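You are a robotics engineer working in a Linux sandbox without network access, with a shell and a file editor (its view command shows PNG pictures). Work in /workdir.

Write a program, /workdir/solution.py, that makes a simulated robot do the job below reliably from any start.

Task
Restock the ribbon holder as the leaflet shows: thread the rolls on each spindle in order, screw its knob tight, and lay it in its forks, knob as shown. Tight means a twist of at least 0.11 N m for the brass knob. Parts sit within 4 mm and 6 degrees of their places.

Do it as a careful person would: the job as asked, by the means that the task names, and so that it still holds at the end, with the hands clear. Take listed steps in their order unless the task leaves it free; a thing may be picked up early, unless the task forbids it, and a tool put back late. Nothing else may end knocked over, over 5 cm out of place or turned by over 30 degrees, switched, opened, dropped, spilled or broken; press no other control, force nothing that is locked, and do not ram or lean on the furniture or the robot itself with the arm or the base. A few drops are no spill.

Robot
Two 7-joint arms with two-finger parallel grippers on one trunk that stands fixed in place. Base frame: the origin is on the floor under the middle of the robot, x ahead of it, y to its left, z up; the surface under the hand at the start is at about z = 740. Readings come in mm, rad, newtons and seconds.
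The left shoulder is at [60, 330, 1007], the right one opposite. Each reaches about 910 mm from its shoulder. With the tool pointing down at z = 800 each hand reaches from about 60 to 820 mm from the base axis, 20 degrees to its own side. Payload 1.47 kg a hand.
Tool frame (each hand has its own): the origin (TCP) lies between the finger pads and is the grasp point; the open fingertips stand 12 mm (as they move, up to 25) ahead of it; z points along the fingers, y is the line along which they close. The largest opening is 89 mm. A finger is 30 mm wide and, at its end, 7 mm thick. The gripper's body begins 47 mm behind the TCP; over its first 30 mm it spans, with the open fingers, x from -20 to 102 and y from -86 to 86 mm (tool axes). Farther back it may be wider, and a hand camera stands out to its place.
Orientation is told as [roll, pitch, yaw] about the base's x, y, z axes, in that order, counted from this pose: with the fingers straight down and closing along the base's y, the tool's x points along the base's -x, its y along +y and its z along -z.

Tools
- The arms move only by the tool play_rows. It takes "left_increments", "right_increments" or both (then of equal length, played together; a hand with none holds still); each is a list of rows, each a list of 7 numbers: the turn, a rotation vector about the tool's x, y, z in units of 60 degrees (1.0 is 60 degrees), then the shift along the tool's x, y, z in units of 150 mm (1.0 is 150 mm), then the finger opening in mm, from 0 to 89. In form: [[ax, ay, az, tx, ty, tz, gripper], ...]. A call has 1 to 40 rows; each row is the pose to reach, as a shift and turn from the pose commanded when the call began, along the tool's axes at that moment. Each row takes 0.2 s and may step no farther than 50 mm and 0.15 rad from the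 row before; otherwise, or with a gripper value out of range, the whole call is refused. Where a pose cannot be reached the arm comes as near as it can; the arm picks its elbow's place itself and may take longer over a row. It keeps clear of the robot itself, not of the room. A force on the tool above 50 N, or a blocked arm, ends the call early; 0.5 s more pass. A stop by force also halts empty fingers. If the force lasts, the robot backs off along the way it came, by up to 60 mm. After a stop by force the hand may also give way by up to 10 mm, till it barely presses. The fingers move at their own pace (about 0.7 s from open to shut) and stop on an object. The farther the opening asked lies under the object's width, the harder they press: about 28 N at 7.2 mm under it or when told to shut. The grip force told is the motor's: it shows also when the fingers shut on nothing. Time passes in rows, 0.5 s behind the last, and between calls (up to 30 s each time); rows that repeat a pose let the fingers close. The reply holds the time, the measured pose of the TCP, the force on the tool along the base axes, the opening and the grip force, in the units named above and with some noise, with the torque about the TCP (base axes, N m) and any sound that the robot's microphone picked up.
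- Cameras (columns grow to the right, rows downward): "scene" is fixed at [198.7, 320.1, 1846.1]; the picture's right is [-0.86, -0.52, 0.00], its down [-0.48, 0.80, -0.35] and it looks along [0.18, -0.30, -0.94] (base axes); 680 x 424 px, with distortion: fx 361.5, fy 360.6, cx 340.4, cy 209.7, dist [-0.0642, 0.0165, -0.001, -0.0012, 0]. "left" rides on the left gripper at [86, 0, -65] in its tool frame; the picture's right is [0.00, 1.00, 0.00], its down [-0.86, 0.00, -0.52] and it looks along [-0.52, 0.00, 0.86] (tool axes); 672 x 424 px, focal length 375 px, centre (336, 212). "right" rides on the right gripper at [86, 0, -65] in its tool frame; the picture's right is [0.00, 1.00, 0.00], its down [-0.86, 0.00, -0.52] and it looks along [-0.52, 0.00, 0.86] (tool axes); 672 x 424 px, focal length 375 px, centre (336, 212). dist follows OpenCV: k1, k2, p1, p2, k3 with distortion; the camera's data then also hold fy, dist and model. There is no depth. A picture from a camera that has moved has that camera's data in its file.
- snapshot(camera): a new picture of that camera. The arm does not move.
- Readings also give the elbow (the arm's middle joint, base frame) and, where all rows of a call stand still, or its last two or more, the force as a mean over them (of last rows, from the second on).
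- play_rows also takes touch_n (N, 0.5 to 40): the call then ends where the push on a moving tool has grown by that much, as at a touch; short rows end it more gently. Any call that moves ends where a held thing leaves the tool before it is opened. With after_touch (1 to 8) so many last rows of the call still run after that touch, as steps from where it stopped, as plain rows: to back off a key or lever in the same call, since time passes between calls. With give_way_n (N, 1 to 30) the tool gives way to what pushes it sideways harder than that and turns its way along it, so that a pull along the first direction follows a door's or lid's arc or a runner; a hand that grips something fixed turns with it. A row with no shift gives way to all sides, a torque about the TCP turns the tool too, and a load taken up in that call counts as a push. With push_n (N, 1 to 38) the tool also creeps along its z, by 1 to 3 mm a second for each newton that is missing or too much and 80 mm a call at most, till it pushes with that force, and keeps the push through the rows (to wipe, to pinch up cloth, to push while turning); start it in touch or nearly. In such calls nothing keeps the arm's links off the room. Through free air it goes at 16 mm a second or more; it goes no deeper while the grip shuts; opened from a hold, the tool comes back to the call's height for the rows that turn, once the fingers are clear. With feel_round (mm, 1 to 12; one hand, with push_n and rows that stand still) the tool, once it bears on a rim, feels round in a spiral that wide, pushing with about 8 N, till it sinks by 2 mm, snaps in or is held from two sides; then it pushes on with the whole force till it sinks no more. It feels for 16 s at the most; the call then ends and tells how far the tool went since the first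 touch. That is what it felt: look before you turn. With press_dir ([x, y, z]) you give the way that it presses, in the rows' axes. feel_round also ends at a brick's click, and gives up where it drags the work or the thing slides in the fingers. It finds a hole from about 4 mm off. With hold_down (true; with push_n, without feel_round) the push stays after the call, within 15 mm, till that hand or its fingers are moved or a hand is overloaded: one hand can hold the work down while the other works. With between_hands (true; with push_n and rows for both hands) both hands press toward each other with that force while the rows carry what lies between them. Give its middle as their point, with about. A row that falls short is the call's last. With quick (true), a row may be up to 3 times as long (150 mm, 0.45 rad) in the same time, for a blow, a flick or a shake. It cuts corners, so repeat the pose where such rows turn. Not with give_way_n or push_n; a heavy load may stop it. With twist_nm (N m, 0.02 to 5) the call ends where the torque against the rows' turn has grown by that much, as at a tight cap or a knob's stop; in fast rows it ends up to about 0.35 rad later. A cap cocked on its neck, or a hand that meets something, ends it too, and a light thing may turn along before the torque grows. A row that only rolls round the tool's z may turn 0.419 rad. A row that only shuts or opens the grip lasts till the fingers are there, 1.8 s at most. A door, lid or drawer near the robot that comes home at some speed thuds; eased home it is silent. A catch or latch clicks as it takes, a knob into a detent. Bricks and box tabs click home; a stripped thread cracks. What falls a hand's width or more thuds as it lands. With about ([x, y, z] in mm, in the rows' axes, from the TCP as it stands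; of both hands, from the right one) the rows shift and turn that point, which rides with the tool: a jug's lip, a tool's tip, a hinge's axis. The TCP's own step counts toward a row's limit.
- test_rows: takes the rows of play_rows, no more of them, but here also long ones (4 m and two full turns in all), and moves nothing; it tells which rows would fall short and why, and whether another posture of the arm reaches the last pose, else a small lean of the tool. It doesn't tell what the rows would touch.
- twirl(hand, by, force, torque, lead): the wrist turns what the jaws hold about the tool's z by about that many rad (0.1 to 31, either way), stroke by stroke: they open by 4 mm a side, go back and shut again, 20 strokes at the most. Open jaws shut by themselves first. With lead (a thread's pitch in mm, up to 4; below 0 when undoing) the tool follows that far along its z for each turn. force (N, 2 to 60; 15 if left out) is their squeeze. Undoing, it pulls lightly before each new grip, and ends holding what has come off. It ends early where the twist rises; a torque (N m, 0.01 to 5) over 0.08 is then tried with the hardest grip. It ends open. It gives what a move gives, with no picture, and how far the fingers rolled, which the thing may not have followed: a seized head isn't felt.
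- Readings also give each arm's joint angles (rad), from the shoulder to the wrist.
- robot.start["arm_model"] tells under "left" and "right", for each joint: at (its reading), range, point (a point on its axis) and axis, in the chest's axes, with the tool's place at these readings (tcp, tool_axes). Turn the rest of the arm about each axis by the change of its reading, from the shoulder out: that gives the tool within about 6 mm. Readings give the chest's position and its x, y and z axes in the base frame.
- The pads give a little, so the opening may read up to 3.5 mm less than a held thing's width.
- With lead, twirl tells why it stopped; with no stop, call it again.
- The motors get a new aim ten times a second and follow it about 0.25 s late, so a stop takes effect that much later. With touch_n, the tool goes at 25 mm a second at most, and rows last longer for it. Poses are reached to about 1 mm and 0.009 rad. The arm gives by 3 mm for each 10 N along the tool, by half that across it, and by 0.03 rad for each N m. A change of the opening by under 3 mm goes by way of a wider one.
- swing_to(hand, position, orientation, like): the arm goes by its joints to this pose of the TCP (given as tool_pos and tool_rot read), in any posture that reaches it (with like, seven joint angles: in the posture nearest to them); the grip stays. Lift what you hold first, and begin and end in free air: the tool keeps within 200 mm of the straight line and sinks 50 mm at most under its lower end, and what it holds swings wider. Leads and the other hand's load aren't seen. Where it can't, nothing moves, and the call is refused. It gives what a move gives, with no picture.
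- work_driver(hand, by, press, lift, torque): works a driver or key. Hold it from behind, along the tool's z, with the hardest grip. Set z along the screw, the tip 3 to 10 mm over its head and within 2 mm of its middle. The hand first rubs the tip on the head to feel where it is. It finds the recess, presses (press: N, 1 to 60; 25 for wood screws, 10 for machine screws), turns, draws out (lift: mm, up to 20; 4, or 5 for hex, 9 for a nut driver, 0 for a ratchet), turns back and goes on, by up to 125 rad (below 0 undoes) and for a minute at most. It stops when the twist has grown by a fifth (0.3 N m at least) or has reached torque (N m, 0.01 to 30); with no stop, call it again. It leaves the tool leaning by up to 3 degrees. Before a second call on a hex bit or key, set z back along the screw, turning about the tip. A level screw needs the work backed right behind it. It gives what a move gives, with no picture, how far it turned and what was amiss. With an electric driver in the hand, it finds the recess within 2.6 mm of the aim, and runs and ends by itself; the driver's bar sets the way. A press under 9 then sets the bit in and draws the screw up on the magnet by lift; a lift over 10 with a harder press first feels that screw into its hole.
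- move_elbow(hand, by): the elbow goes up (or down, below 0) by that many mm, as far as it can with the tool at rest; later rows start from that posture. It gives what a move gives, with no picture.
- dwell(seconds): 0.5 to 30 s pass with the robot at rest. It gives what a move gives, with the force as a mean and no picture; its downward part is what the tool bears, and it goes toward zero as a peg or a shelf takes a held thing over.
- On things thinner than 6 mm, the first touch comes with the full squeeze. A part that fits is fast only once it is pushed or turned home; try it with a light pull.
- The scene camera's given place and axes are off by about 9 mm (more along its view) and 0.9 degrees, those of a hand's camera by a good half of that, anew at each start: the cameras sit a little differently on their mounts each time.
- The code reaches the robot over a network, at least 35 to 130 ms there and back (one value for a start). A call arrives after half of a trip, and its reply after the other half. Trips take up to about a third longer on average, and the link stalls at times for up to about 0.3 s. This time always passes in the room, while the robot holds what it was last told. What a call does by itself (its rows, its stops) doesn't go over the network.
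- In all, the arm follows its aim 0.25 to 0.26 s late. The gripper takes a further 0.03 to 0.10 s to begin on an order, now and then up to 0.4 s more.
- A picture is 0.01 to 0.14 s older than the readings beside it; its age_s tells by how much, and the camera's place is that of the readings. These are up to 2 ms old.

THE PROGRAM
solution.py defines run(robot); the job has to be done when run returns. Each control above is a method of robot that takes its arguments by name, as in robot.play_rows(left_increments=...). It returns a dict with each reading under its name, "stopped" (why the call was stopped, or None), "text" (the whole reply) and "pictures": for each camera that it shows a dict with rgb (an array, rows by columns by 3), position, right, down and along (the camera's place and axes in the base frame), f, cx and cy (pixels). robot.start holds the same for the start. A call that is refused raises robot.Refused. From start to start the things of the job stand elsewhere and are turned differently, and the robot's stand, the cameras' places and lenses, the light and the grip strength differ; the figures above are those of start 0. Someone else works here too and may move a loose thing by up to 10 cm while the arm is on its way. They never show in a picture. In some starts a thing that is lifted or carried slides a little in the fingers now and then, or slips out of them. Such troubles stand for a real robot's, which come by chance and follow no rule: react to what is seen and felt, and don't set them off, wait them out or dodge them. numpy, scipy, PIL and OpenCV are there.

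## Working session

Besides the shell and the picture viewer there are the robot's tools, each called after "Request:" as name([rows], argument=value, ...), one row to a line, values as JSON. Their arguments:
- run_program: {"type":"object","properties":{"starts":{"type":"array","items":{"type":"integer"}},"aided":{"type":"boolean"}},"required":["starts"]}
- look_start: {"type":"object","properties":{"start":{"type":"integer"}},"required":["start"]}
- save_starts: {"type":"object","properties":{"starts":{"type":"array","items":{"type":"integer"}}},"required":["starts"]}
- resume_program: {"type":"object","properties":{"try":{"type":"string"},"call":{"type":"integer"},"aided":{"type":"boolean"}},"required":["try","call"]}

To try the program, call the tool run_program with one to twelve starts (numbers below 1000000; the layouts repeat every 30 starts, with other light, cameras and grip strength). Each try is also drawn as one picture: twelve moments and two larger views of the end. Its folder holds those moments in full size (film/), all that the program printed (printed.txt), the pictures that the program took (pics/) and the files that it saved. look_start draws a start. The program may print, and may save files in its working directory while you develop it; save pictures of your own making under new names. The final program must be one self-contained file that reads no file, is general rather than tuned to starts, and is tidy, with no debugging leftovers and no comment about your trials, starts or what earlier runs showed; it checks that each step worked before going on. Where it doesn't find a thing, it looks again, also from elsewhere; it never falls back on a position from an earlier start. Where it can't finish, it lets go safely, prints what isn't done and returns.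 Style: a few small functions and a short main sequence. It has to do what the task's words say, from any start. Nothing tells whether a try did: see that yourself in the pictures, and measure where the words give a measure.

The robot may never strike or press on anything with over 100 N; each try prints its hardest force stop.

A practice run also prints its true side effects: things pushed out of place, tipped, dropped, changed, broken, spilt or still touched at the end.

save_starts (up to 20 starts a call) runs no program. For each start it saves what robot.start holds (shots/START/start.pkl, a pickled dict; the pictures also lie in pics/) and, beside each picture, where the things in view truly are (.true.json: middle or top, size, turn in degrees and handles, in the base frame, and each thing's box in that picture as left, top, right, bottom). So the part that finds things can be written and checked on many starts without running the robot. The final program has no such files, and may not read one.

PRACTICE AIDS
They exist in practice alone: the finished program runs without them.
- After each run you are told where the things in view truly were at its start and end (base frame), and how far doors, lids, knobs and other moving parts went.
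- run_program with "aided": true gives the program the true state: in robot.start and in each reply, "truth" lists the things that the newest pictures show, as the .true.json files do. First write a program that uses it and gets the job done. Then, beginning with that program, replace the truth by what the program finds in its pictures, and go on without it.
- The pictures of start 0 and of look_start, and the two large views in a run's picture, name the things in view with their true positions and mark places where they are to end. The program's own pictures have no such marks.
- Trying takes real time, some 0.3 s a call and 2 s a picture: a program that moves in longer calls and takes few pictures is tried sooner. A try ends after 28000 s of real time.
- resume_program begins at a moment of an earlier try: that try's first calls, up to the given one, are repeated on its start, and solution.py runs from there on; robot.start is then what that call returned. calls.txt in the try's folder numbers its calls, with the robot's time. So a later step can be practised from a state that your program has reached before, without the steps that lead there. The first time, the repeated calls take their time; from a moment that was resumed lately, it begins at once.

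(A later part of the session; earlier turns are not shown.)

```bash
cd /workdir; ls; ls dev; wc -l src/*.py; cat build.sh; ls -d */ | head -50
```

```text
__pycache__
build.sh
dev
old
pics
runs
shots
solution.py
src
start0
a1.py
base.py
bench.pkl
cal.pkl
cal1.py
cal3.pkl
col.pkl
e.py
ed.py
fk.py
geo.py
grid.py
inject.py
kin.py
kn.py
kn2.py
kn3.py
kn_cases.pkl
layouts.pkl
lg.sh
lib.py
m.png
m1.png
m2.png
m2.py
m3.py
mk_inject.sh
mont.py
o1.txt
o2.txt
ok.py
reach.py
show.py
sv.py
t1.py
t10.py
t11.py
t2.py
t3.py
t4.py
t5.py
t6.py
t7.py
t8.py
t9.py
v1.py
v2.py
v3.py
v4.py
v5.py
v6.py
v7.py
w1.py
w2.py
w3.py
w4.py
w5.py
w6.py
w7.py
w8.py
wrap.py
x1.py
x2.py
x3.py
x4.py
x5.py
x6.py
x7.py
x8.py
x9.py
y1.py
y2.py
y3.py
y4.py
z.png
  223 src/a_motion.py
  125 src/b_vision.py
  256 src/c_parts.py
   71 src/d_bench.py
  131 src/e_cell.py
  161 src/f_plan.py
  143 src/g_hand.py
  284 src/h_job.py
 1394 total
#!/bin/sh
cd /workdir; if [ "$1" = final ]; then cat src/*.py > solution.py; else cat src/*.py dev/wrap.py > solution.py; fi
python3 -m py_compile solution.py && (python3 -m pyflakes solution.py 2>/dev/null; true)
__pycache__/
dev/
old/
pics/
runs/
shots/
src/
start0/
```

```bash
cd /workdir; cat src/a_motion.py src/b_vision.py
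```

```text
"""Restocks the ribbon holder: seats both spindles in their sockets, then for each one threads its rolls,
screws its knob tight and lays it in its forks. Lengths are in mm, poses are 4 x 4 matrices in the base frame."""
import cv2
import numpy as np
from scipy.optimize import least_squares
from scipy.spatial.transform import Rotation as Rot

X, Y, Z = np.eye(3)
inv, norm = np.linalg.inv, np.linalg.norm


class Mishap(Exception):
    """A step went wrong and may be tried again."""


class Unfinished(Exception):
    """A step can't be done."""


# ---------------------------------------------------------------- geometry

def unit(v):
    return np.asarray(v, float) / norm(v)


def turn(axis, degrees):
    return Rot.from_rotvec(np.radians(degrees) * np.asarray(axis, float)).as_matrix()


def upright(axis):
    """The least rotation that takes the base's z to this axis."""
    side = np.cross(Z, axis)
    return turn(unit(side) if norm(side) > 1e-9 else X, np.degrees(np.arctan2(norm(side), axis[2])))


def frame(point=(0, 0, 0), axes=np.eye(3)):
    pose = np.eye(4)
    pose[:3, :3], pose[:3, 3] = axes, point
    return pose


def place(pose, points):
    return np.asarray(points, float) @ pose[:3, :3].T + pose[:3, 3]


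def shifted(pose, by):
    return frame(pose[:3, 3] + by, pose[:3, :3])


def raised(pose, z):
    return shifted(pose, max(z - pose[2, 3], 0) * Z)


def spun(pose, degrees):
    return pose @ frame(axes=turn(Z, degrees))


def twist(pose, six):
    """A pose shifted and turned a little, along its own axes."""
    return pose @ frame(six[:3], Rot.from_rotvec(six[3:]).as_matrix())


def difference(a, b):
    """The twist that takes one pose to another."""
    step = inv(a) @ b
    return np.r_[step[:3, 3], Rot.from_matrix(step[:3, :3]).as_rotvec()]


def line(a, b, step=40):
    six = difference(a, b)
    count = int(max(norm(six[:3]) / step, norm(six[3:]) / 0.14)) + 1
    return [twist(a, six * k / count) for k in range(1, count + 1)]


def circle(radius, z, count=48):
    angles = np.linspace(0, 2 * np.pi, count, endpoint=False)
    return np.c_[radius * np.cos(angles), radius * np.sin(angles), np.full(count, z)]


def corners(boxes):
    picks = np.array(np.meshgrid([0, 1], [0, 1], [0, 1])).reshape(3, 8).T
    return np.where(picks, boxes[:, None, 1], boxes[:, None, 0])


def filled(low, high, spacing=11):
    """Points all through a box."""
    spans = [np.linspace(a, b, int((b - a) / spacing) + 2) for a, b in zip(low, high)]
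    return np.stack(np.meshgrid(*spans), -1).reshape(-1, 3)


# ---------------------------------------------------------------- the arms

DOWN = np.diag([-1.0, 1.0, -1.0])
CAMERA, ALONG = np.array([86, 0, -65.0]), unit([-0.52, 0, 0.86])
HEEL = np.array([0, 0, -247.0])  # the wrist lies beside this point of the tool's axis, on the elbow's side
WRIST_OFFSET, WRIST_RADIUS, MOST_STRETCH = 76, 55, 616


def tool(heading, tilt):
    """Tool axes with the camera toward this heading, and raised by this tilt (degrees)."""
    return turn(Z, heading - 180) @ turn(Y, tilt) @ DOWN


def finger_reach(gap):
    """How far the fingertips stand ahead of the TCP at this opening."""
    return np.sqrt(55 ** 2 - (gap / 2 - 9) ** 2) - 30


def gripper_boxes(gap):
    """The hand as boxes (low corner, high corner) in the tool frame; the first four are the fingers."""
    tip, y = finger_reach(gap), gap / 2
    boxes = [[(-15, y, tip - 18), (15, y + 8, tip)], [(-15, y, -50), (15, y + 18, tip - 18)]]
    boxes += [[(a[0], -b[1], a[2]), (b[0], -a[1], b[2])] for a, b in boxes]
    return np.array(boxes + [[(-20, -y - 42, -95), (20, y + 42, -47)], [(-30, -56, -125), (30, 56, -85)],
                             [(-46, -56, -300), (46, 56, -125)], [(30, -15, -130), (90, 15, -88)],
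                             [(76, -15, -100), (112, 15, -60)]], float)


class Arm:
    def __init__(self, robot, side):
        self.robot, self.side, self.sign = robot, side, 1 if side == "left" else -1
        model = robot.start["arm_model"][side]
        self.shoulder = np.add(model["point"][0], robot.start["chest position"])
        self.roll_sign = np.sign(np.dot(model["axis"][6], model["tool_axes"][2]))
        self.opening, self.parked, self.balks = 89, False, 0
        self.load = self.in_hand = None  # the part held, and its pose in the tool frame
        self.mount, self.table_tint, self.bench = np.zeros(6), None, None  # as this arm's camera finds them
        self.read(robot.start)

    def read(self, reply):
        def get(name):
            return reply[f"{self.side}_{name}"]
        self.pose = frame(get("tool_pos"), Rot.from_euler("xyz", get("tool_rot")).as_matrix() @ DOWN)
        self.gap, self.joints, self.stopped = get("finger_gap"), get("joint angles"), reply["stopped"]

    @property
    def askew(self):
        """Whether the elbow has wandered round the shoulder, or the wrist has turned over."""
        return abs(self.joints[2]) > 0.9 or abs(self.joints[4]) > 2 or self.joints[5] < 0

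    @property
    def flipped(self):
        """Whether the shoulder has turned over, which leaves it little of its range."""
        return abs(self.joints[2]) > 1.6

    def stretch(self, pose):
        """The distance from shoulder to wrist that a pose needs."""
        x, y, z = place(inv(pose), self.shoulder) - HEEL
        return np.hypot(np.hypot(x, y) - WRIST_OFFSET, z)

    def wrists(self, pose):
        """Where the wrist is at a pose, with the elbow low, halfway or on top."""
        toward = (place(inv(pose), self.shoulder + np.outer([0, 300, 600], Z)) - HEEL) * [1, 1, 0]
        return place(pose, HEEL + WRIST_OFFSET * toward / norm(toward, axis=1, keepdims=True))

    def within_reach(self, pose):
        inward = unit((self.shoulder - pose[:3, 3]) * [1, 1, 0])
        for _ in range(4):
            pose = shifted(pose, max(self.stretch(pose) - MOST_STRETCH - 2, 0) * inward)
        return pose

    def polar(self, pose):
        """A pose as distance, bearing and height from the shoulder, the tool's lean and its roll."""
        x, y, z = pose[:3, 3] - self.shoulder
        bearing = np.degrees(np.arctan2(y, x))
        axes = turn(Z, -bearing) @ pose[:3, :3]
        lean = upright(-axes[:, 2])
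        camera = lean.T @ axes[:, 0]
        return np.array([np.hypot(x, y), bearing, z, *Rot.from_matrix(lean).as_rotvec()[:2],
                         np.degrees(np.arctan2(camera[1], camera[0]))])

    def unpolar(self, distance, bearing, z, lean_x, lean_y, roll):
        outward, lean = turn(Z, bearing), Rot.from_rotvec([lean_x, lean_y, 0]).as_matrix()
        return frame(self.shoulder + outward @ [distance, 0, z], outward @ lean @ tool(roll, 0))

    def arc(self, start, goal, step=40):
        """Poses on an arc round the shoulder that never winds the wrist up."""
        a, b = self.polar(start), self.polar(goal)
        if abs(a[5]) > 90 and a[5] * self.roll_sign * self.joints[6] > 0 and abs(self.joints[6]) > 1.5:
            a[5] -= 360 * np.sign(a[5])
        d = b - a
        length = norm([d[0], np.radians(d[1]) * max(a[0], b[0]), d[2]])
        count = int(max(length / step, (norm(d[3:5]) + np.radians(abs(d[5]) + abs(d[1]))) / 0.14)) + 1
        return [self.unpolar(*a + d * k / count) for k in range(1, count + 1)]

    def play(self, poses, **options):
        """Plays poses as rows; tells whether they all ran."""
        for k in range(0, len(poses), 40):
            steps = [difference(self.pose, pose) for pose in poses[k:k + 40]]
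            rows = [[*s[3:] / np.radians(60), *s[:3] / 150, self.opening] for s in steps]
            self.read(self.robot.play_rows(**{self.side + "_increments": rows}, **options))
            self.check_load()
            if self.stopped:
                return False
        return True

    def check_load(self):
        if self.load and (self.gap < self.load.width - 7 or "left the" in str(self.stopped)):
            part, self.load = self.load, None
            part.pose, part.lost, part.dropped = self.pose @ self.in_hand, True, True
            raise Mishap(f"the {part.name} slipped out of the fingers")

    def move(self, goal, step=40, **options):
        return self.play(line(self.pose, goal, step) + [goal], **options)

    def settle(self, goal, point=(0, 0, 0), tolerance=0.5):
        """Moves until a point of the tool reads as it would at the goal."""
        for _ in range(5):
            if norm((place(goal, point) - place(self.pose, point)) * [1, 1, 0.5]) < tolerance:
                return
            self.move(goal)

    def swing(self, pose, joints):
        angles = Rot.from_matrix(pose[:3, :3] @ DOWN).as_euler("xyz")
        self.read(self.robot.swing_to(hand=self.side, position=list(pose[:3, 3]), orientation=list(angles), like=joints))
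        self.check_load()

    def grip(self, opening):
        self.opening = opening
        self.play([self.pose] * 2)

    def look(self):
        return View(self.robot.snapshot(camera=self.side)["pictures"][self.side], self)


# ---------------------------------------------------------------- pictures

class View:
    """A hand camera's picture; what the fingers hide is NaN."""

    def __init__(self, picture, arm):
        axes = np.array([picture["right"], picture["down"], picture["along"]]).T
        self.told, self.arm = frame(picture["position"], Rot.from_matrix(axes).as_matrix()), arm
        self.f, self.centre = picture["f"], np.array([picture["cx"], picture["cy"]]) - 0.5
        self.image = picture["rgb"].astype(np.float32)
        self.image[self.covered(place(arm.pose, corners(gripper_boxes(arm.gap)[:4])), 19)] = np.nan

    @property
    def pose(self):
        return twist(self.told, self.arm.mount)

    def project(self, points, pose=None):
        pose = self.pose if pose is None else pose
        local = (points - pose[:3, 3]) @ pose[:3, :3]
        return np.clip(local[..., :2] / np.maximum(local[..., 2:], 1) * self.f + self.centre, -9999, 9999)

    def hit(self, point, z):
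        """Where the ray through a point meets this height."""
        eye = self.pose[:3, 3]
        return eye + (point - eye) * (z - eye[2]) / (point[2] - eye[2])

    def covered(self, solids, margin=7):
        """Which pixels show these convex solids."""
        mask = np.zeros(self.image.shape[:2], np.uint8)
        for points in solids:
            cv2.fillConvexPoly(mask, cv2.convexHull(self.project(points).astype(np.int32)), 1)
        return cv2.dilate(mask, np.ones((margin, margin))) > 0

    def sample(self, points, image=None):
        """The picture (or a map of its size) at a two-dimensional array of points."""
        pixels = self.project(points).astype(np.float32)
        return cv2.remap(self.image if image is None else image, pixels[..., 0], pixels[..., 1],
                         cv2.INTER_LINEAR, borderValue=(np.nan,) * 3)


def lightness(colours):
    return np.log(colours.min(-1) + 40)


def darkness(colours):
    return -np.log(np.maximum(colours[..., 0] - 0.6 * colours[..., 2], 0) + 50)


def brassiness(colours):
    return np.log((colours[..., 0] + 20) / (colours[..., 2] + 20))


def tint(colours):
    logs = np.log(colours + 12)
    return logs - logs.mean(-1, keepdims=True)


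def round_edge(radius, z, inward=False, facing=0):
    """Rows of point, normal toward the darker side, and which way that must face to be seen."""
    return np.c_[circle(radius, z), circle(-1 if inward else 1, 0), np.full(48, facing)]


def find_edges(view, pose, outline, feature, reach):
    """Where the feature falls along each normal: the points, the planes through their rays, and a weight."""
    points, normals = place(pose, outline[:, :3]), outline[:, 3:6] @ pose[:3, :3].T
    eye = view.pose[:3, 3]
    pixel = norm(eye - pose[:3, 3]) / view.f
    steps = np.arange(-reach - pixel, reach + pixel * 1.01, pixel / 4)
    profile = feature(view.sample(points[:, None] + steps[:, None] * normals[:, None]))
    fall = np.nan_to_num(cv2.GaussianBlur(profile[:, :-6] - profile[:, 6:], (5, 1), 0))
    best = np.clip(fall.argmax(1), 1, fall.shape[1] - 2)
    a, b, c = (fall[np.arange(len(best)), best + k] for k in (-1, 0, 1))
    offset = steps[best + 3] + pixel / 8 * np.clip((a - c) / np.minimum(a - 2 * b + c, -1e-6), -1, 1)
    found = points + offset[:, None] * normals
    planes = np.cross(found - eye, np.cross(pose[:3, 2], normals))
    planes /= norm(planes, axis=1, keepdims=True)
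    seen = (np.sum(normals * (eye - points), 1) * outline[:, 6] >= 0) & ~np.isnan(profile).any(1)
    return outline[seen, :3], found[seen], planes[seen], np.clip(b[seen], 0, 1) / pixel, np.full(seen.sum(), pixel)


def trace(views, pose, outline, feature, slack, reaches=(4, 2, 1)):
    """Fits an outline to the pictures' edges, within the slack of each of the pose's six freedoms.
    Returns the pose and the share of the outline in view that lies on an edge."""
    six, slack, share = np.zeros(6), np.array(slack, float), 0
    for reach in reaches:
        parts = [find_edges(view, twist(pose, six), outline, feature, reach) for view in views]
        local, found, planes, weight, pixel = (np.concatenate(column) for column in zip(*parts))
        if len(local) < 12:
            return pose, 0
        normals = planes @ pose[:3, :3]
        slopes = np.c_[normals, np.cross(Rot.from_rotvec(six[3:]).apply(local), normals)] * slack
        for scale in np.geomspace(reach, 0.4 * np.median(pixel), 6):
            miss = np.sum(planes * (found - place(twist(pose, six), local)), 1)
            w = 10 * weight ** 2 / (1 + (miss / scale) ** 2) ** 2
            so_far = six / np.maximum(slack, 1e-9)
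            six += slack * np.linalg.solve(slopes.T * w @ slopes + np.eye(6), slopes.T * w @ miss - so_far)
        on_edge = (abs(miss) < 0.7 * pixel + 0.2) & (weight * pixel > 0.08)
        share = on_edge.sum() / max(len(miss), len(outline) / 4)
    return twist(pose, six), share


def top_view(middle, half, z, step=2.0):
    xs, ys = (np.arange(-h, h + 1, step) + m for m, h in zip(middle, half))
    return np.stack(np.meshgrid(xs, ys, [z], indexing="ij"), -1)[:, :, 0]


def band_mean(image, inner, outer, step=2.0):
    """The mean over a ring round each point of a top view."""
    span = np.arange(-(outer // step), outer // step + 1) * step
    distance = np.hypot(span, span[:, None])
    kernel = ((distance >= inner) & (distance <= outer)).astype(np.float32)
    known = cv2.filter2D(np.isfinite(image).astype(np.float32), -1, kernel)
    total = cv2.filter2D(np.nan_to_num(image), -1, kernel)
    return np.where(known > 0.6 * kernel.sum(), total / (known + 1e-6), np.nan)


def peaks(score, grid, floor, apart=30, most=30):
    score, found = np.nan_to_num(score, nan=-9), []
    while len(found) < most and score.max() > floor:
        point = grid[np.unravel_index(score.argmax(), score.shape)]
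        found.append(point)
        score[norm(grid - point, axis=-1) < apart] = -9
    return found
```

```bash
cd /workdir; cat src/c_parts.py src/d_bench.py
```

```text
# ---------------------------------------------------------------- the parts

TABLE = 740.0
# The leaflet's rolls from the hex head on; colours are shares of a roll's white core.
NARROW = {"red": (0.75, 0.19, 0.24), "orange": (0.92, 0.50, 0.20), "yellow": (0.94, 0.89, 0.21),
          "green": (0.22, 0.61, 0.33), "blue": (0.21, 0.38, 0.84), "purple": (0.46, 0.27, 0.73),
          "white": (0.95, 0.98, 1.00)}
WIDE = {"pink": (0.95, 0.60, 0.79), "teal": (0.16, 0.63, 0.67), "black": (0.19, 0.20, 0.22),
        "gold": (0.74, 0.62, 0.32), "brown": (0.40, 0.27, 0.22)}
RIBBONS = {**NARROW, **WIDE}
COLOURS = {**RIBBONS, "knob": (0.85, 0.68, 0.22), "spindle": (0.5, 0.5, 0.52), "table": (0.82, 0.76, 0.64)}
# Each part as cylinders along its z: radius, from, to.
SHAPES = {**{name: [(26, 0, 19.6)] for name in NARROW}, **{name: [(29, 0, 27.8)] for name in WIDE},
          "knob": [(14, 0, 3), (7.5, 3, 21), (16, 21, 33)],
          "spindle": [(22, 0, 7), (7.5, 7, 25), (14, 25, 28), (7, 28, 173), (4, 173, 183)]}
COLLAR, SHOULDER, TIP = 28, 173, 183
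FLAT = (9, 9, 0, 0, 0, 0)


class Part:
    def __init__(self, name, pose=None, shape=None):
        self.name, self.pose, self.lost, self.loose = name, pose, pose is None, True
        self.dropped = False
        self.kind = "roll" if name in RIBBONS else name
        self.shape = shape or SHAPES[name]
        self.height = self.shape[-1][2]
        self.width = 14 if name == "spindle" else 2 * max(radius for radius, _, _ in self.shape)

    @property
    def standing(self):
        return self.pose[2, 2] > 0.95

    @property
    def middle(self):
        return place(self.pose, self.height / 2 * Z)

    def solids(self, pose=None, inset=0):
        """Points on each of its cylinders."""
        pose = self.pose if pose is None else pose
        return [place(pose, np.vstack([circle(r, z, int(r * 0.7) + 2)
                                       for z in np.linspace(low + inset, high - inset, int((high - low) / 11) + 2)
                                       for r in np.arange(radius - inset, 2.5, -14)]))
                for radius, low, high in self.shape]

    def rests(self):
        """The poses in which it can rest on the table, standing first."""
        lean, z = {"knob": (87, 15), "spindle": (94.5, 20.5)}.get(self.name, (90, self.width / 2))
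        lying = frame([0 if self.name == "spindle" else -self.height / 2, 0, z], turn(Y, lean))
        return [frame(), lying] + [frame(self.height * Z, turn(Y, 180))] * (self.name == "knob")


class Assembly(Part):
    """A spindle with its rolls and its knob on; its bands are their colours, radii and places along it."""

    def __init__(self, rolls, pose):
        radius, pitch = rolls[0].width / 2, rolls[0].height
        knob = [(r, low + SHOULDER, high + SHOULDER) for r, low, high in SHAPES["knob"]]
        super().__init__("assembly", pose, SHAPES["spindle"][:3] + [(radius, COLLAR, SHOULDER)] + knob)
        self.play, self.gap = SHOULDER - COLLAR - pitch * len(rolls), 0
        self.bands = [(roll.name, radius, COLLAR + 2 + (k + share) * pitch) for k, roll in enumerate(rolls)
                      for share in (0.2, 0.8) if roll.name not in ("white", "black")]
        self.bands += [("knob", 16, SHOULDER + z) for z in (23, 31)]


def height(name):
    return SHAPES[name][-1][2]


def hex_edges():
    flats = [turn(Z, angle) for angle in range(30, 390, 60)]
    return np.array([[*axes @ [20, y, 7], *axes @ X, 0] for axes in flats for y in np.linspace(-9, 9, 8)])


def outline(name):
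    """The edges by which a part is located, and the feature that falls across them."""
    if name == "knob":
        return np.r_[round_edge(15.5, 32.5, facing=-1), round_edge(14, 0, facing=1)], brassiness
    if name == "assembly":
        return np.r_[round_edge(14, SHOULDER + 3, facing=-1), round_edge(14, SHOULDER, facing=1)], brassiness
    if name == "spindle":
        return hex_edges(), darkness
    second = round_edge(26, height(name), facing=-1) if name == "white" else round_edge(12.25, height(name))
    return np.r_[round_edge(7.8, height(name), inward=True), second], lightness


def best_trace(views, name, guesses, slack):
    """The best fit of a part's outline from several first guesses, with the share of it that lies on an edge."""
    return max((trace(views, guess, *outline(name), slack, (4, 3, 2, 1.5, 1)) for guess in guesses),
               key=lambda fit: fit[1])


def shade_of(view, name):
    """The tint that a colour has in this camera."""
    return view.arm.table_tint + tint(200 * np.array(COLOURS[name])) - tint(200 * np.array(COLOURS["table"]))


def shows(view, points, name, rather_than):
    """Whether most of these points look more like one colour than like another."""
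    tints = tint(view.sample(points[None])[0])
    lead = norm(tints - shade_of(view, rather_than), axis=1) - norm(tints - shade_of(view, name), axis=1)
    return np.sum(lead > 0) > max(np.sum(lead < 0), len(points) / 5)


def ribbon_colour(view, top):
    """Which roll has its upper face here, if any."""
    rings = view.sample(place(top, [circle(10, 0), circle(19, 0)]))
    if np.isnan(rings[0]).mean() > 0.2:
        return None
    core, ribbon = np.median(np.nan_to_num(rings), 1)
    misses = {name: norm(ribbon / (core + 1e-6) - colour) for name, colour in RIBBONS.items()}
    name = min(misses, key=misses.get)
    return name if misses[name] < 0.3 else None


def find_rolls(view, middle, half):
    """The rolls that lie flat on the table in one picture: their poses by colour."""
    grid = top_view(middle, half, TABLE + 24)
    light = lightness(view.sample(grid))
    ring = band_mean(light, 8.5, 11.5)
    spread = np.sqrt(np.maximum(band_mean(light ** 2, 8.5, 11.5) - ring ** 2, 0))
    rolls = {}
    for point in peaks(ring - spread - band_mean(light, 0, 5), grid, 0.25):
        name = ribbon_colour(view, frame(point))
        if name and name not in rolls:
            top = height(name) * Z
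            guess = frame(view.hit(point, TABLE + top[2]) - top)
            pose, share = trace([view], guess, *outline(name), (9, 9, 9, 0, 0, 0), (2, 1.5, 1))
            if share > 0.75:
                perched = pose[2, 3] > TABLE + 5 and norm(view.pose[:3, 3] - point) < 220
                rolls[name] = pose if perched else frame(view.hit(place(pose, top), TABLE + top[2]) - top)
    return rolls


def calibrate(arm, views, middle, half):
    """Finds how the camera sits on its mount from the rolls that its pictures show; returns their poses."""
    seen = [(view, name, place(pose, height(name) * Z)) for view in views
            for name, pose in find_rolls(view, middle, half).items()]
    names = sorted({name for _, name, _ in seen})
    if len(seen) - len(names) < 4:
        raise Mishap("too few rolls are in view")
    tops = np.array([np.median([top for _, n, top in seen if n == name], 0) for name in names])
    seen = [(view, names.index(name), view.project(top)) for view, name, top in seen]

    def misses(x):
        arm.mount = x[:6] * [4, 4, 4, 0.01, 0.01, 0.01]
        poses, points = {view: view.pose for view in views}, tops + x[6:].reshape(-1, 2) @ [X, Y]
        return np.r_[np.ravel([view.project(points[k], poses[view]) - pixel for view, k, pixel in seen]), 0.15 * x[:6]]

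    x = np.zeros(6 + 2 * len(names))
    for loss, scale in ("soft_l1", 1.0), ("cauchy", 0.25):
        x = least_squares(misses, x, loss=loss, f_scale=scale).x
    misses(x)
    return {name: frame([*(top[:2] + d), TABLE]) for name, top, d in zip(names, tops, x[6:].reshape(-1, 2))}


def likeness(view, name, known):
    """A map of how much each pixel looks like this part rather than the table; known solids count for less."""
    wanted = tint(200 * np.array(COLOURS[name])) - tint(200 * np.array(COLOURS["table"]))
    like = 2 * (tint(view.image) - view.arm.table_tint) @ wanted / (wanted @ wanted) - 0.4
    table = table_colours(view)
    shade = view.image / np.nanpercentile(table if np.isfinite(table).any() else view.image.reshape(-1, 3), 75, 0)
    if name == "knob":  # glare pales the brass, but brightens it
        like = np.maximum(like, -0.5) + np.maximum(shade[..., 1] - 1.03, 0) / 0.15
    if name == "spindle":
        like = np.maximum(like * (shade[..., 0] < 1), (0.55 - shade[..., 0]) / 0.15)
    return np.clip(like, 0, np.where(view.covered(known), 0.4 if name == "spindle" else 0.55, 1)).astype(np.float32)


def support(maps, points):
    """For each row of points, how far the maps agree that they lie inside the part."""
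    samples = np.concatenate([view.sample(points, image) for view, image in maps], 1)
    return np.nansum(samples, 1) / np.maximum(np.isfinite(samples).sum(1), min(len(maps), 1.5) * 0.9 * points.shape[1])


def spill(maps, solids):
    """How far the maps show the part just outside these solids."""
    rims = [image[view.covered(solids, 11) & ~view.covered(solids, 1)] for view, image in maps]
    return np.nan_to_num(np.nanmean(np.concatenate(rims)))


def fit_rest(maps, points, seed, yaws):
    """The place and yaw near a seed at which the points have the most support."""
    moves = np.unique(filled([-1] * 3, [1] * 3, 2) * [1, 1, 0.5 * (len(yaws) > 1)], axis=0)
    tries = np.array([[*seed[:2], yaw] for yaw in yaws]) + (0 if len(yaws) > 1 else 11 * moves)
    for size, keep in (8, 24), (5, 16), (3, 8), (2, 4), (1, 4), (1, 1):
        tries = (tries[:, None] + size * moves).reshape(-1, 3)
        axes = Rot.from_euler("z", tries[:, 2:], degrees=True).as_matrix()
        scores = support(maps, points @ axes.transpose(0, 2, 1) + (tries * [1, 1, 0] + TABLE * Z)[:, None])
        best = scores.reshape(-1, len(moves)).argmax(1) + np.arange(0, len(tries), len(moves))
        tries = tries[best[np.argsort(-scores[best])[:keep]]]
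    return scores.max(), frame([*tries[0, :2], TABLE], turn(Z, tries[0, 2]))


def find_part(views, part, known, spots):
    """Where a part rests, in any attitude, near one of the spots on the table; None if nowhere."""
    maps = [(view, likeness(view, part.name, known)) for view in views]
    core = np.r_[circle(8, 5, 6), circle(3, 12, 3)]
    coarse = np.concatenate([support(maps, chunk[:, None] + core) for chunk in np.array_split(spots, 4)])
    fits, favour = [], (0, 0.1) if part.name == "spindle" else (0.02 if part.dropped else 0.2, 0, 0)
    for seed in peaks(coarse, spots, 0.45, 25, 5):
        for k, rest in enumerate(part.rests()):
            solids = part.solids(rest, 1.2)
            points = np.vstack(solids[:3] if k == 0 else solids)
            half_turn = 90 if part.kind == "roll" else 180
            score, pose = fit_rest(maps, points, seed, range(-half_turn, half_turn, 8) if k == 1 else [0])
            if score > 0.68:
                slop = spill(maps, part.solids(pose @ rest)) if part.name == "knob" else 0
                fits.append((score + favour[k] - slop, pose @ rest))
    return max(fits, key=lambda fit: fit[0], default=(0, None))[1]


def hue_map(view, name):
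    """How much each pixel has this colour's hue, whatever its depth of colour."""
    grey = shade_of(view, "spindle")
    tints, wanted = tint(view.image) - grey, shade_of(view, name) - grey
    along = tints @ unit(wanted)
    across = norm(tints - along[..., None] * unit(wanted), axis=-1)
    return np.clip(np.minimum(4 * along / norm(wanted) - 1.6, 2 - 6 * across / (abs(along) + 0.1)), 0, 1)


def assembly_support(maps, whole, guesses):
    """For each guess (middle, then axis), how well each band's colour fills its outline and ends there."""
    middles, axes, scores = guesses[:, :3], guesses[:, 3:], []
    for view, images in maps:
        side = np.cross(axes, view.pose[:3, 3] - middles)
        side /= norm(side, axis=1, keepdims=True)
        front = np.cross(side, axes)
        ring = np.stack([a * side + np.sqrt(max(1 - a * a, 0)) * front for a in (-1.15, 1.15, -0.9, 0.9, -0.4, 0.4)], 1)
        for name, radius, z in whole.bands:
            samples = view.sample((middles + (z - whole.height / 2) * axes)[:, None] + radius * ring, images[name])
            scores.append(np.nan_to_num(samples, nan=0.3) @ [-0.2, -0.2, 0.25, 0.25, 0.25, 0.25])
    return np.mean(scores, 0)


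def find_assembly(views, whole, spots):
    """Where a full spindle lies or leans near these spots, by its sequence of colours; None if nowhere."""
    maps = [(view, {name: hue_map(view, name).astype(np.float32) for name, _, _ in whole.bands}) for view in views]
    random = np.random.default_rng(0)
    guesses = np.c_[random.choice(spots, 30000) + random.uniform(25, 100, (30000, 1)) * Z,
                    random.normal(size=(30000, 3)) * [1, 1, 0.15]]
    for spread in np.geomspace(14, 0.5, 20):
        guesses[:, 3:] /= norm(guesses[:, 3:], axis=1, keepdims=True)
        scores = assembly_support(maps, whole, guesses)
        best = guesses[np.argsort(-scores)[:60]]
        guesses = np.repeat(best, 40, 0) + spread * random.normal(size=(2400, 6)) * np.repeat([1, 0.015], 3)
    middle, axis = np.split(best.mean(0), 2)
    return frame(middle - whole.height / 2 * axis, upright(unit(axis))) if scores.max() > 0.45 else None


def stud_contrast(view, tip):
    """How much a spindle's bright stud stands out from what is round it, within 4 mm of this place."""
    light = lightness(view.sample(top_view(tip[:2], (20, 20), tip[2] - 8, 1.0)))
    contrast = band_mean(light, 0, 4, 1.0) - band_mean(light, 10, 15, 1.0)
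    return np.nan_to_num(contrast[17:24, 17:24]).max()


# ---------------------------------------------------------------- the bench
# Its frame lies on the table under the middle of the socket block, with x toward the holder.

BLOCK, PLATE = [(-32, -95, 0), (32, 95, 16)], [(75, -114, 0), (224, 114, 8)]
SOCKET_Y, SOCKET_FLOOR = 55, 4
FRONT_FORKS, BACK_FORKS = (110, 0, 56.5), (190, 0, 96.5)
FORK_Y, FORKS_MIDDLE = 84, 100.25  # the second is measured along a spindle, from its hex head
FIXTURES = np.array([BLOCK, PLATE, [(-9, -113, 0), (9, 113, 5)], [(141, -137, 0), (159, 137, 5)]]
                    + [[(x - 17, y - 3, 0), (x + 17, y + 3, z + 17)]
                       for x, _, z in (FRONT_FORKS, BACK_FORKS) for y in (-FORK_Y, FORK_Y)], float)
FRONT_EDGE, BACK_STRIP, HALF_WIDTH = -160, 385, 590
OFF_TABLE = np.array([[(FRONT_EDGE - 120, y, 0), (FRONT_EDGE, y + 200, 0)] for y in range(-700, 700, 200)], float)
LEAFLET = filled((0, -215, 0), (0, 215, 280), 16) @ turn(Y, 12).T


def plate_edges(low, high):
    """A plate's outline but for its screw tabs: upper edges where the side faces away, lower ones elsewhere."""
    middle, half, rows = np.add(low, high) * [0.5, 0.5, 0], np.subtract(high, low) / 2, []
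    for across, along in (X, Y), (Y, X):
        for offset in np.arange(3 - half @ along, half @ along - 2, 6):
            if across is X or abs(offset) > 18:
                rows += [[*middle + sign * across * half + offset * along + z * Z, *sign * across, facing]
                         for sign in (-1, 1) for z, facing in ((high[2], -1), (0, 1))]
    return np.array(rows)


def match(image, grid, boxes):
    """The score and frame at which boxes, turned by up to 30 degrees, best stand out in a top view."""
    fits = []
    for yaw in range(-30, 31, 3):
        points = (top_view((0, 0), (280, 280), 0, 4) @ turn(Z, yaw))[:, :, None, :2]
        out = np.maximum(boxes[:, 0, :2] - points, points - boxes[:, 1, :2]).max(-1).min(-1)
        inside, around = out < 0, abs(out - 14) < 10
        score = cv2.filter2D(image, -1, inside / inside.sum() - around / around.sum(), borderType=cv2.BORDER_REPLICATE)
        fits.append((score.max(), frame(grid[np.unravel_index(score.argmax(), score.shape)], turn(Z, yaw))))
    return max(fits, key=lambda fit: fit[0])


def spot_bench(view):
    """The bench's rough frame, from the dark pattern that block and holder make."""
    grid = top_view((600, 50), (400, 500), TABLE, 4)
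    dark = darkness(view.sample(grid + 10 * Z))
    score, pose = match(np.nan_to_num(dark - np.nanmedian(dark)), grid, FIXTURES[:2])
    if score < 0.25:
        raise Mishap("the holder isn't in view")
    return pose


def fit_bench(views, rough):
    edges = np.r_[plate_edges(*BLOCK), plate_edges(*PLATE)]
    fits = [trace(views, shifted(rough, offset), edges, darkness, (9, 9, 0, 0, 0, 0.1), (14, 6, 2, 1))
            for offset in [0 * X, *circle(15, 0, 6)]]
    pose, share = max(fits, key=lambda fit: fit[1])
    if share < 0.5:
        raise Mishap("the holder's outline isn't clear")
    return pose


def table_colours(view):
    return view.sample(place(view.arm.bench, top_view((50, 0), (200, 560), 0, 10))).reshape(-1, 3)


def find_leaflet(views, bench):
    """The frame of the leaflet's lower edge, from the patch of table that no picture shows."""
    local = top_view((360, 0), (200, 400), 0, 4)
    offs = np.array([norm(tint(view.sample(place(bench, local))) - view.arm.table_tint, axis=-1) for view in views])
    hidden = np.nan_to_num(np.clip(np.fmin.reduce(offs) / 0.05 - 1.2, 0, 1), nan=0.5)
    hidden[(local[..., 0] < PLATE[1][0] + 4) & (abs(local[..., 1]) < PLATE[1][1] + 4)] = 0.3
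    return bench @ match(hidden, local, np.array([[(0, -210), (70, 210)]]))[1]
```

```bash
cd /workdir; cat src/e_cell.py src/f_plan.py
```

```text
# ---------------------------------------------------------------- what is where

TRUNK = np.vstack([circle(60, z, 24) for z in range(740, 1000, 20)] + [filled((50, -200, 950), (50, 200, 1060), 25)])
# Viewpoints for the left arm, mirrored for the right: the bench's x and y, distance and heading.
SURVEY = [(60, 290, 500, 60), (20, 170, 320, 85), (80, 110, 330, 0), (20, 170, 320, -85), (60, 230, 500, -70)]
SWEEP = [(x, y, 380, heading) for x, heading in ((-70, 20), (200, -20)) for y in (60, 260, 460)]


class Cell:
    """The arms, the parts, and what else stands on the table."""

    def __init__(self, robot):
        self.arms = [Arm(robot, "left"), Arm(robot, "right")]
        self.parts = [Part(name) for name in [*RIBBONS, "knob", "knob", "spindle", "spindle"]]
        self.bench = self.leaflet = self.spots = None
        self.fixed, self.backdrop = TRUNK, []

    def furnish(self, bench, leaflet):
        self.bench, self.leaflet = bench, leaflet
        back = filled((BACK_STRIP, -HALF_WIDTH, 0), (BACK_STRIP, HALF_WIDTH, 150), 25)
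        self.fixed = np.vstack([TRUNK, place(leaflet, LEAFLET), place(bench, back)]
                               + [place(bench, filled(*box)) for box in FIXTURES])
        self.backdrop = [*place(bench, corners(np.r_[FIXTURES, OFF_TABLE])), place(leaflet, LEAFLET),
                         place(leaflet, filled((0, -215, 0), (160, 215, 0), 99))]
        spots = place(bench, filled((FRONT_EDGE, -HALF_WIDTH, 0), (BACK_STRIP, HALF_WIDTH, 0), 5)[::2])
        ahead, aside, _ = place(inv(leaflet), spots).T
        self.spots = spots[(ahead < 0) | (abs(aside) > 215)]

    def solids(self, *but):
        held = [arm.load for arm in self.arms]
        return [solid for part in self.parts if not (part.lost or part in but or part in held) for solid in part.solids()]

    def obstacles(self, *but):
        return np.vstack([self.fixed, *self.solids(*but)])

    def loose(self, name):
        return [part for part in self.parts if part.name == name and part.loose]

    def nearest(self, name, point):
        return min(self.loose(name), key=lambda part: np.inf if part.pose is None else norm(part.middle - point))

    def arm_for(self, point):
        return min(self.arms, key=lambda arm: norm(arm.shoulder - point) + 60 * arm.parked)


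def viewpoint(arm, target, distance, heading):
    """A pose whose camera looks down at the target, leaning only as far as the arm's reach needs."""
    side = unit(np.cross(target - arm.shoulder, Z))
    for lean in range(0, 60, 4):
        axes = turn(side, lean) @ tool(heading, 31)
        pose = frame(target - axes @ (CAMERA + distance * ALONG), axes)
        back = -axes @ ALONG
        pose = shifted(pose, back * max(0, CLEAR_Z - pose[2, 3]) / back[2])
        if arm.stretch(pose) < 600:
            break
    return arm.within_reach(pose)


def look_at(cell, arm, target, distance, heading):
    travel(cell, arm, viewpoint(arm, target, distance, heading))
    return arm.look()


def look_round(cell, point, distance, offsets=((-30, -50, 0), (-30, 50, 0))):
    """Pictures of a point of the bench from several sides."""
    arm = cell.arm_for(place(cell.bench, point))
    return [look_at(cell, arm, place(arm.bench, point) + offset, distance, 0) for offset in offsets]


def tour(cell, arm, bench, stops):
    return [look_at(cell, arm, place(bench, [x, arm.sign * y, 20]), distance, arm.sign * heading)
            for x, y, distance, heading in stops]


def survey(cell, attempt):
    """Calibrates each camera, and finds the bench, the leaflet and the parts."""
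    arm = cell.arms[attempt % 2]
    rough = spot_bench(look_at(cell, arm, np.array([600, 100 * arm.sign, TABLE + 10]), 560, 0))
    views = []
    for arm in cell.arms[::-1] if arm.side == "right" else cell.arms:
        own = tour(cell, arm, rough, SURVEY + SWEEP * (attempt > 0))
        note_rolls(cell, calibrate(arm, own, place(rough, [80, 0, 0])[:2], (270, 540)))
        arm.bench = fit_bench(own, rough)
        arm.table_tint = np.nanmedian(tint(np.vstack([table_colours(view) for view in own])), 0)
        views += own
    if norm(difference(cell.arms[0].bench, cell.arms[1].bench)[:3]) > 5:
        raise Mishap("the cameras disagree on the holder's place")
    cell.furnish(cell.arms[0].bench, find_leaflet(views, cell.arms[0].bench))
    for part in cell.parts:
        if part.lost:
            locate(cell, part, views, cell.spots)


def note_rolls(cell, poses):
    for part in cell.parts:
        if part.loose and part.name in poses:
            part.pose, part.lost, part.dropped = poses[part.name], False, False


def locate(cell, part, views, spots):
    """Finds a part near these spots of the table in new pictures, or marks it lost."""
    part.lost = True
    if part.kind == "roll":
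        low, high = spots.min(0)[:2], spots.max(0)[:2]
        for view in views:
            note_rolls(cell, find_rolls(view, (low + high) / 2, (high - low) / 2 + 15))
    if part.lost and (part.kind != "roll" or part.dropped):
        pose = (find_assembly(views, part, spots) if part.kind == "assembly"
                else find_part(views, part, cell.backdrop + cell.solids(), spots))
        if pose is not None:
            part.pose, part.lost = pose, False
    return not part.lost


def near(cell, part, radius):
    return cell.spots[norm((cell.spots - part.middle)[:, :2], axis=1) < radius]


def seek(cell, part, attempt=0):
    """Looks for a lost part round its last place, then all over the table."""
    if part.pose is not None:
        target = near(cell, part, 300)[norm(near(cell, part, 300) - part.middle, axis=1).argmin()]
        arm = cell.arm_for(target)
        views = [look_at(cell, arm, target + [x, y, 0], 380, 0) for x, y in ((-70, 0), (40, 90), (40, -90))]
        if locate(cell, part, views, near(cell, part, 250)):
            return
    part.dropped = True
    if not locate(cell, part, sum((tour(cell, arm, cell.bench, SWEEP) for arm in cell.arms), []), cell.spots):
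        raise Unfinished(f"the {part.name} is nowhere to be seen")


# ---------------------------------------------------------------- planning

CLEAR_Z = 985  # at this height the fingers pass over a standing spindle
# For each kind of part: the height on it of the fingers' lowest corner, how far the fingertips reach
# past its axis, and the tilts of the hand, best first, with which it can be put in place.
GRIPS = {"roll": (3, 12, (35, 45, 25, 55, 70, 85)), "knob": (18, 8, (0,)), "spindle": (120, 6, (0, 12)),
         "assembly": (83, 16, (80, 90, 72))}
UPRIGHT_TILTS, TURNING_TILTS = (35, 0, 50, 20, 65, 80), (-120, -110, -90)  # for setting it upright, or on its side


def grip_pose(part, tilt):
    """The tool's pose in the frame of the part that it holds."""
    low, past, _ = GRIPS[part.kind]
    axes, sine = tool(0, tilt), np.sin(np.radians(tilt))
    z = low + 15 * abs(sine) if abs(tilt) <= 90 else part.height - 2 - 15 * abs(sine)
    return frame([past * sine, 0, z] - axes[:, 2] * finger_reach(part.width), axes)


def opening_for(part):
    return 56 if part.name == "spindle" else part.width + 16


def clearance(pose, boxes, obstacles):
    local = (obstacles - pose[:3, 3]) @ pose[:3, :3]
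    local = local[np.all((local > boxes.min((0, 1)) - 30) & (local < boxes.max((0, 1)) + 30), 1), None]
    outside = np.maximum(np.maximum(boxes[:, 0] - local, local - boxes[:, 1]), 0)
    return norm(outside, axis=-1).min(initial=30)


def room_at(arm, pose, boxes, obstacles):
    """The least distance from hand or wrist to an obstacle."""
    tall = obstacles[obstacles[:, 2] > arm.wrists(pose)[:, 2].min() - WRIST_RADIUS - 30, None]
    return min(clearance(pose, boxes, obstacles), norm(tall - arm.wrists(pose), axis=-1).min(initial=99) - WRIST_RADIUS)


def cost(arm, pose, lift, boxes, obstacles):
    """How awkward it is to bring the hand down from this lift to a pose; infinite if it can't be done."""
    stretches = [arm.stretch(shifted(pose, z * Z)) for z in (0, lift)]
    _, bearing, _, _, _, roll = arm.polar(pose)
    if max(stretches) > MOST_STRETCH or min(stretches) < 260 or abs(roll) > 150:
        return np.inf
    room = room_at(arm, pose, boxes, obstacles)
    if room < 2 or place(pose, corners(boxes))[..., 2].min() < TABLE + 1:
        return np.inf
    swing = norm(difference(arm.pose, pose)[3:])
    return ((max(max(stretches) - 560, 0) / 35) ** 2 + (max(360 - min(stretches), 0) / 50) ** 2
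            + (12 / room) ** 2 + (roll / 100) ** 4 + (max(-arm.sign * bearing, 0) / 52) ** 8 + 0.1 * swing)


def best_spin(arm, part, pose, grip, lift, obstacles, step=10):
    """The cost and tool pose of the best way round to hold a part that has this pose."""
    boxes = gripper_boxes(opening_for(part))
    options = [spun(pose, spin) @ grip for spin in range(0, 360, step)]
    return min(((cost(arm, option, lift, boxes, obstacles), option) for option in options), key=lambda pair: pair[0])


def plan_grasp(cell, part, start, goal, tilts=None, nudge=(0, 0)):
    """The arm, grip and tool pose with which a part is best taken from a pose to a goal, or None.
    The nudge moves the grip along the part and back from it."""
    here, there, plans = cell.obstacles(part), cell.obstacles(part, *goal.beside), []
    for arm in cell.arms:
        for rank, tilt in enumerate(tilts or GRIPS[part.kind][2]):
            grip = frame(nudge[0] * Z) @ grip_pose(part, tilt) @ frame(-nudge[1] * Z)
            put = best_spin(arm, part, cell.bench @ goal.pose, grip, goal.lift, there)[0]
            pick, pose = best_spin(arm, part, start, grip, 25, here) if put < np.inf else (np.inf, None)
            if pick < np.inf:
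                plans.append((pick + put + 0.6 * rank + 1.2 * arm.parked + 3 * arm.balks, arm, grip, pose))
    return min(plans, key=lambda plan: plan[0])[1:] if plans else None


class Goal:
    """A part's pose in the bench frame, the lift from which it is lowered there, and the parts that it joins."""

    def __init__(self, pose, lift=25, beside=()):
        self.pose, self.lift, self.beside = pose, lift, beside


def free_places(cell, part, toward):
    """Goals on bare table, the nearest to a point first."""
    spots = filled((FRONT_EDGE + 55, -400, 0), (200, 400, 0), 50)[::2]
    obstacles = place(inv(cell.bench), cell.obstacles(part))[:, :2]
    free = [spot for spot in spots if norm(obstacles - spot[:2], axis=1).min() > 50]
    return [Goal(frame(spot)) for spot in sorted(free, key=lambda spot: norm(place(cell.bench, spot) - toward))]


def plan_direct(cell, part, start, goal):
    """The arm and grip for a part that can't be set down on the way."""
    for nudge in [(0, 0)] + [(along, 8) for along in (0, -20, 20, -40, 40)] * (part.kind == "assembly"):
        plan = plan_grasp(cell, part, start, goal, nudge=nudge)
        if plan:
            return plan[:2]
    raise Unfinished(f"no hand can get at the {part.name}")


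def plan_fetch(cell, part, goal):
    """A grasp that leads to the goal, or else one that leads to a better place on the table, with that place:
    upright if that can be done, else on its side."""
    direct = plan_grasp(cell, part, part.pose, goal)
    if direct:
        return *direct, None
    spots = free_places(cell, part, [400, cell.bench[1, 3] / 2, TABLE])[:20]
    for spot in spots:
        if plan_grasp(cell, part, cell.bench @ spot.pose, goal):
            first = plan_grasp(cell, part, part.pose, spot, UPRIGHT_TILTS)
            if first:
                return *first, spot
    for pose in [] if part.standing else [spun(spot.pose, yaw) for spot in spots[:6] for yaw in (0, 90, -90)]:
        aside = Goal(shifted(pose @ part.rests()[1], 7 * Z))
        first = plan_grasp(cell, part, part.pose, aside, TURNING_TILTS)
        if first:
            return *first, aside
    part.lost = True
    raise Mishap(f"no hand can get at the {part.name}")


def travel(cell, arm, goal):
    """Takes the hand to a pose, once the other arm is out of the way."""
    for other in cell.arms:
        if other is not arm and not other.parked:
            steer(cell, other, frame([230, other.sign * 640, 1100], tool(other.sign * 50, 0)))
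            other.parked = True
    arm.parked = False
    steer(cell, arm, goal)


def steer(cell, arm, goal):
    if arm.askew and not arm.load and norm((goal - arm.pose)[:3, 3]) > 130:
        straighten(cell, arm)
    if not fly(cell, arm, goal):
        arm.balks += 1
        straighten(cell, arm)
        raise Mishap(f"the {arm.side} hand did not get where it was sent")


def straighten(cell, arm):
    """Raises the hand into free air and swings the joints to their plain posture, with the elbow on top."""
    ready = arm.unpolar(400, -15 * arm.sign, 170, 0, 0, 0)
    fly(cell, arm, ready)
    if arm.pose[2, 3] > ready[2, 3] - 60:
        arm.swing(ready, [0.26, -0.3, 0, 1.6, 0, 1.7, 0])


def fly(cell, arm, goal):
    """Takes the hand up, over everything and down to a pose; tells whether it got there."""
    boxes, obstacles = gripper_boxes(max(arm.gap, 0 if arm.load else arm.opening)), cell.obstacles()
    if arm.load:
        boxes = np.r_[boxes, [(solid.min(0), solid.max(0)) for solid in arm.load.solids(arm.in_hand)]]
    routes = []
    for z in max(arm.pose[2, 3], goal[2, 3]) + np.arange(0, 270, 25):
        up, over = arm.within_reach(raised(arm.pose, z)), arm.within_reach(raised(goal, z))
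        across = [arm.within_reach(pose) for pose in arm.arc(up, over, 36)]
        routes.append((min(room_at(arm, pose, boxes, obstacles) for pose in across), up, across))
        if routes[-1][0] > 24:
            break
    _, up, across = max(routes, key=lambda route: route[0])
    poses = [arm.pose]
    for pose in [up, *across, goal, goal]:
        poses += line(poses[-1], pose)
    return arm.play(poses[1:]) and norm(difference(arm.pose, goal) * [1, 1, 1, 100, 100, 100]) < 12
```

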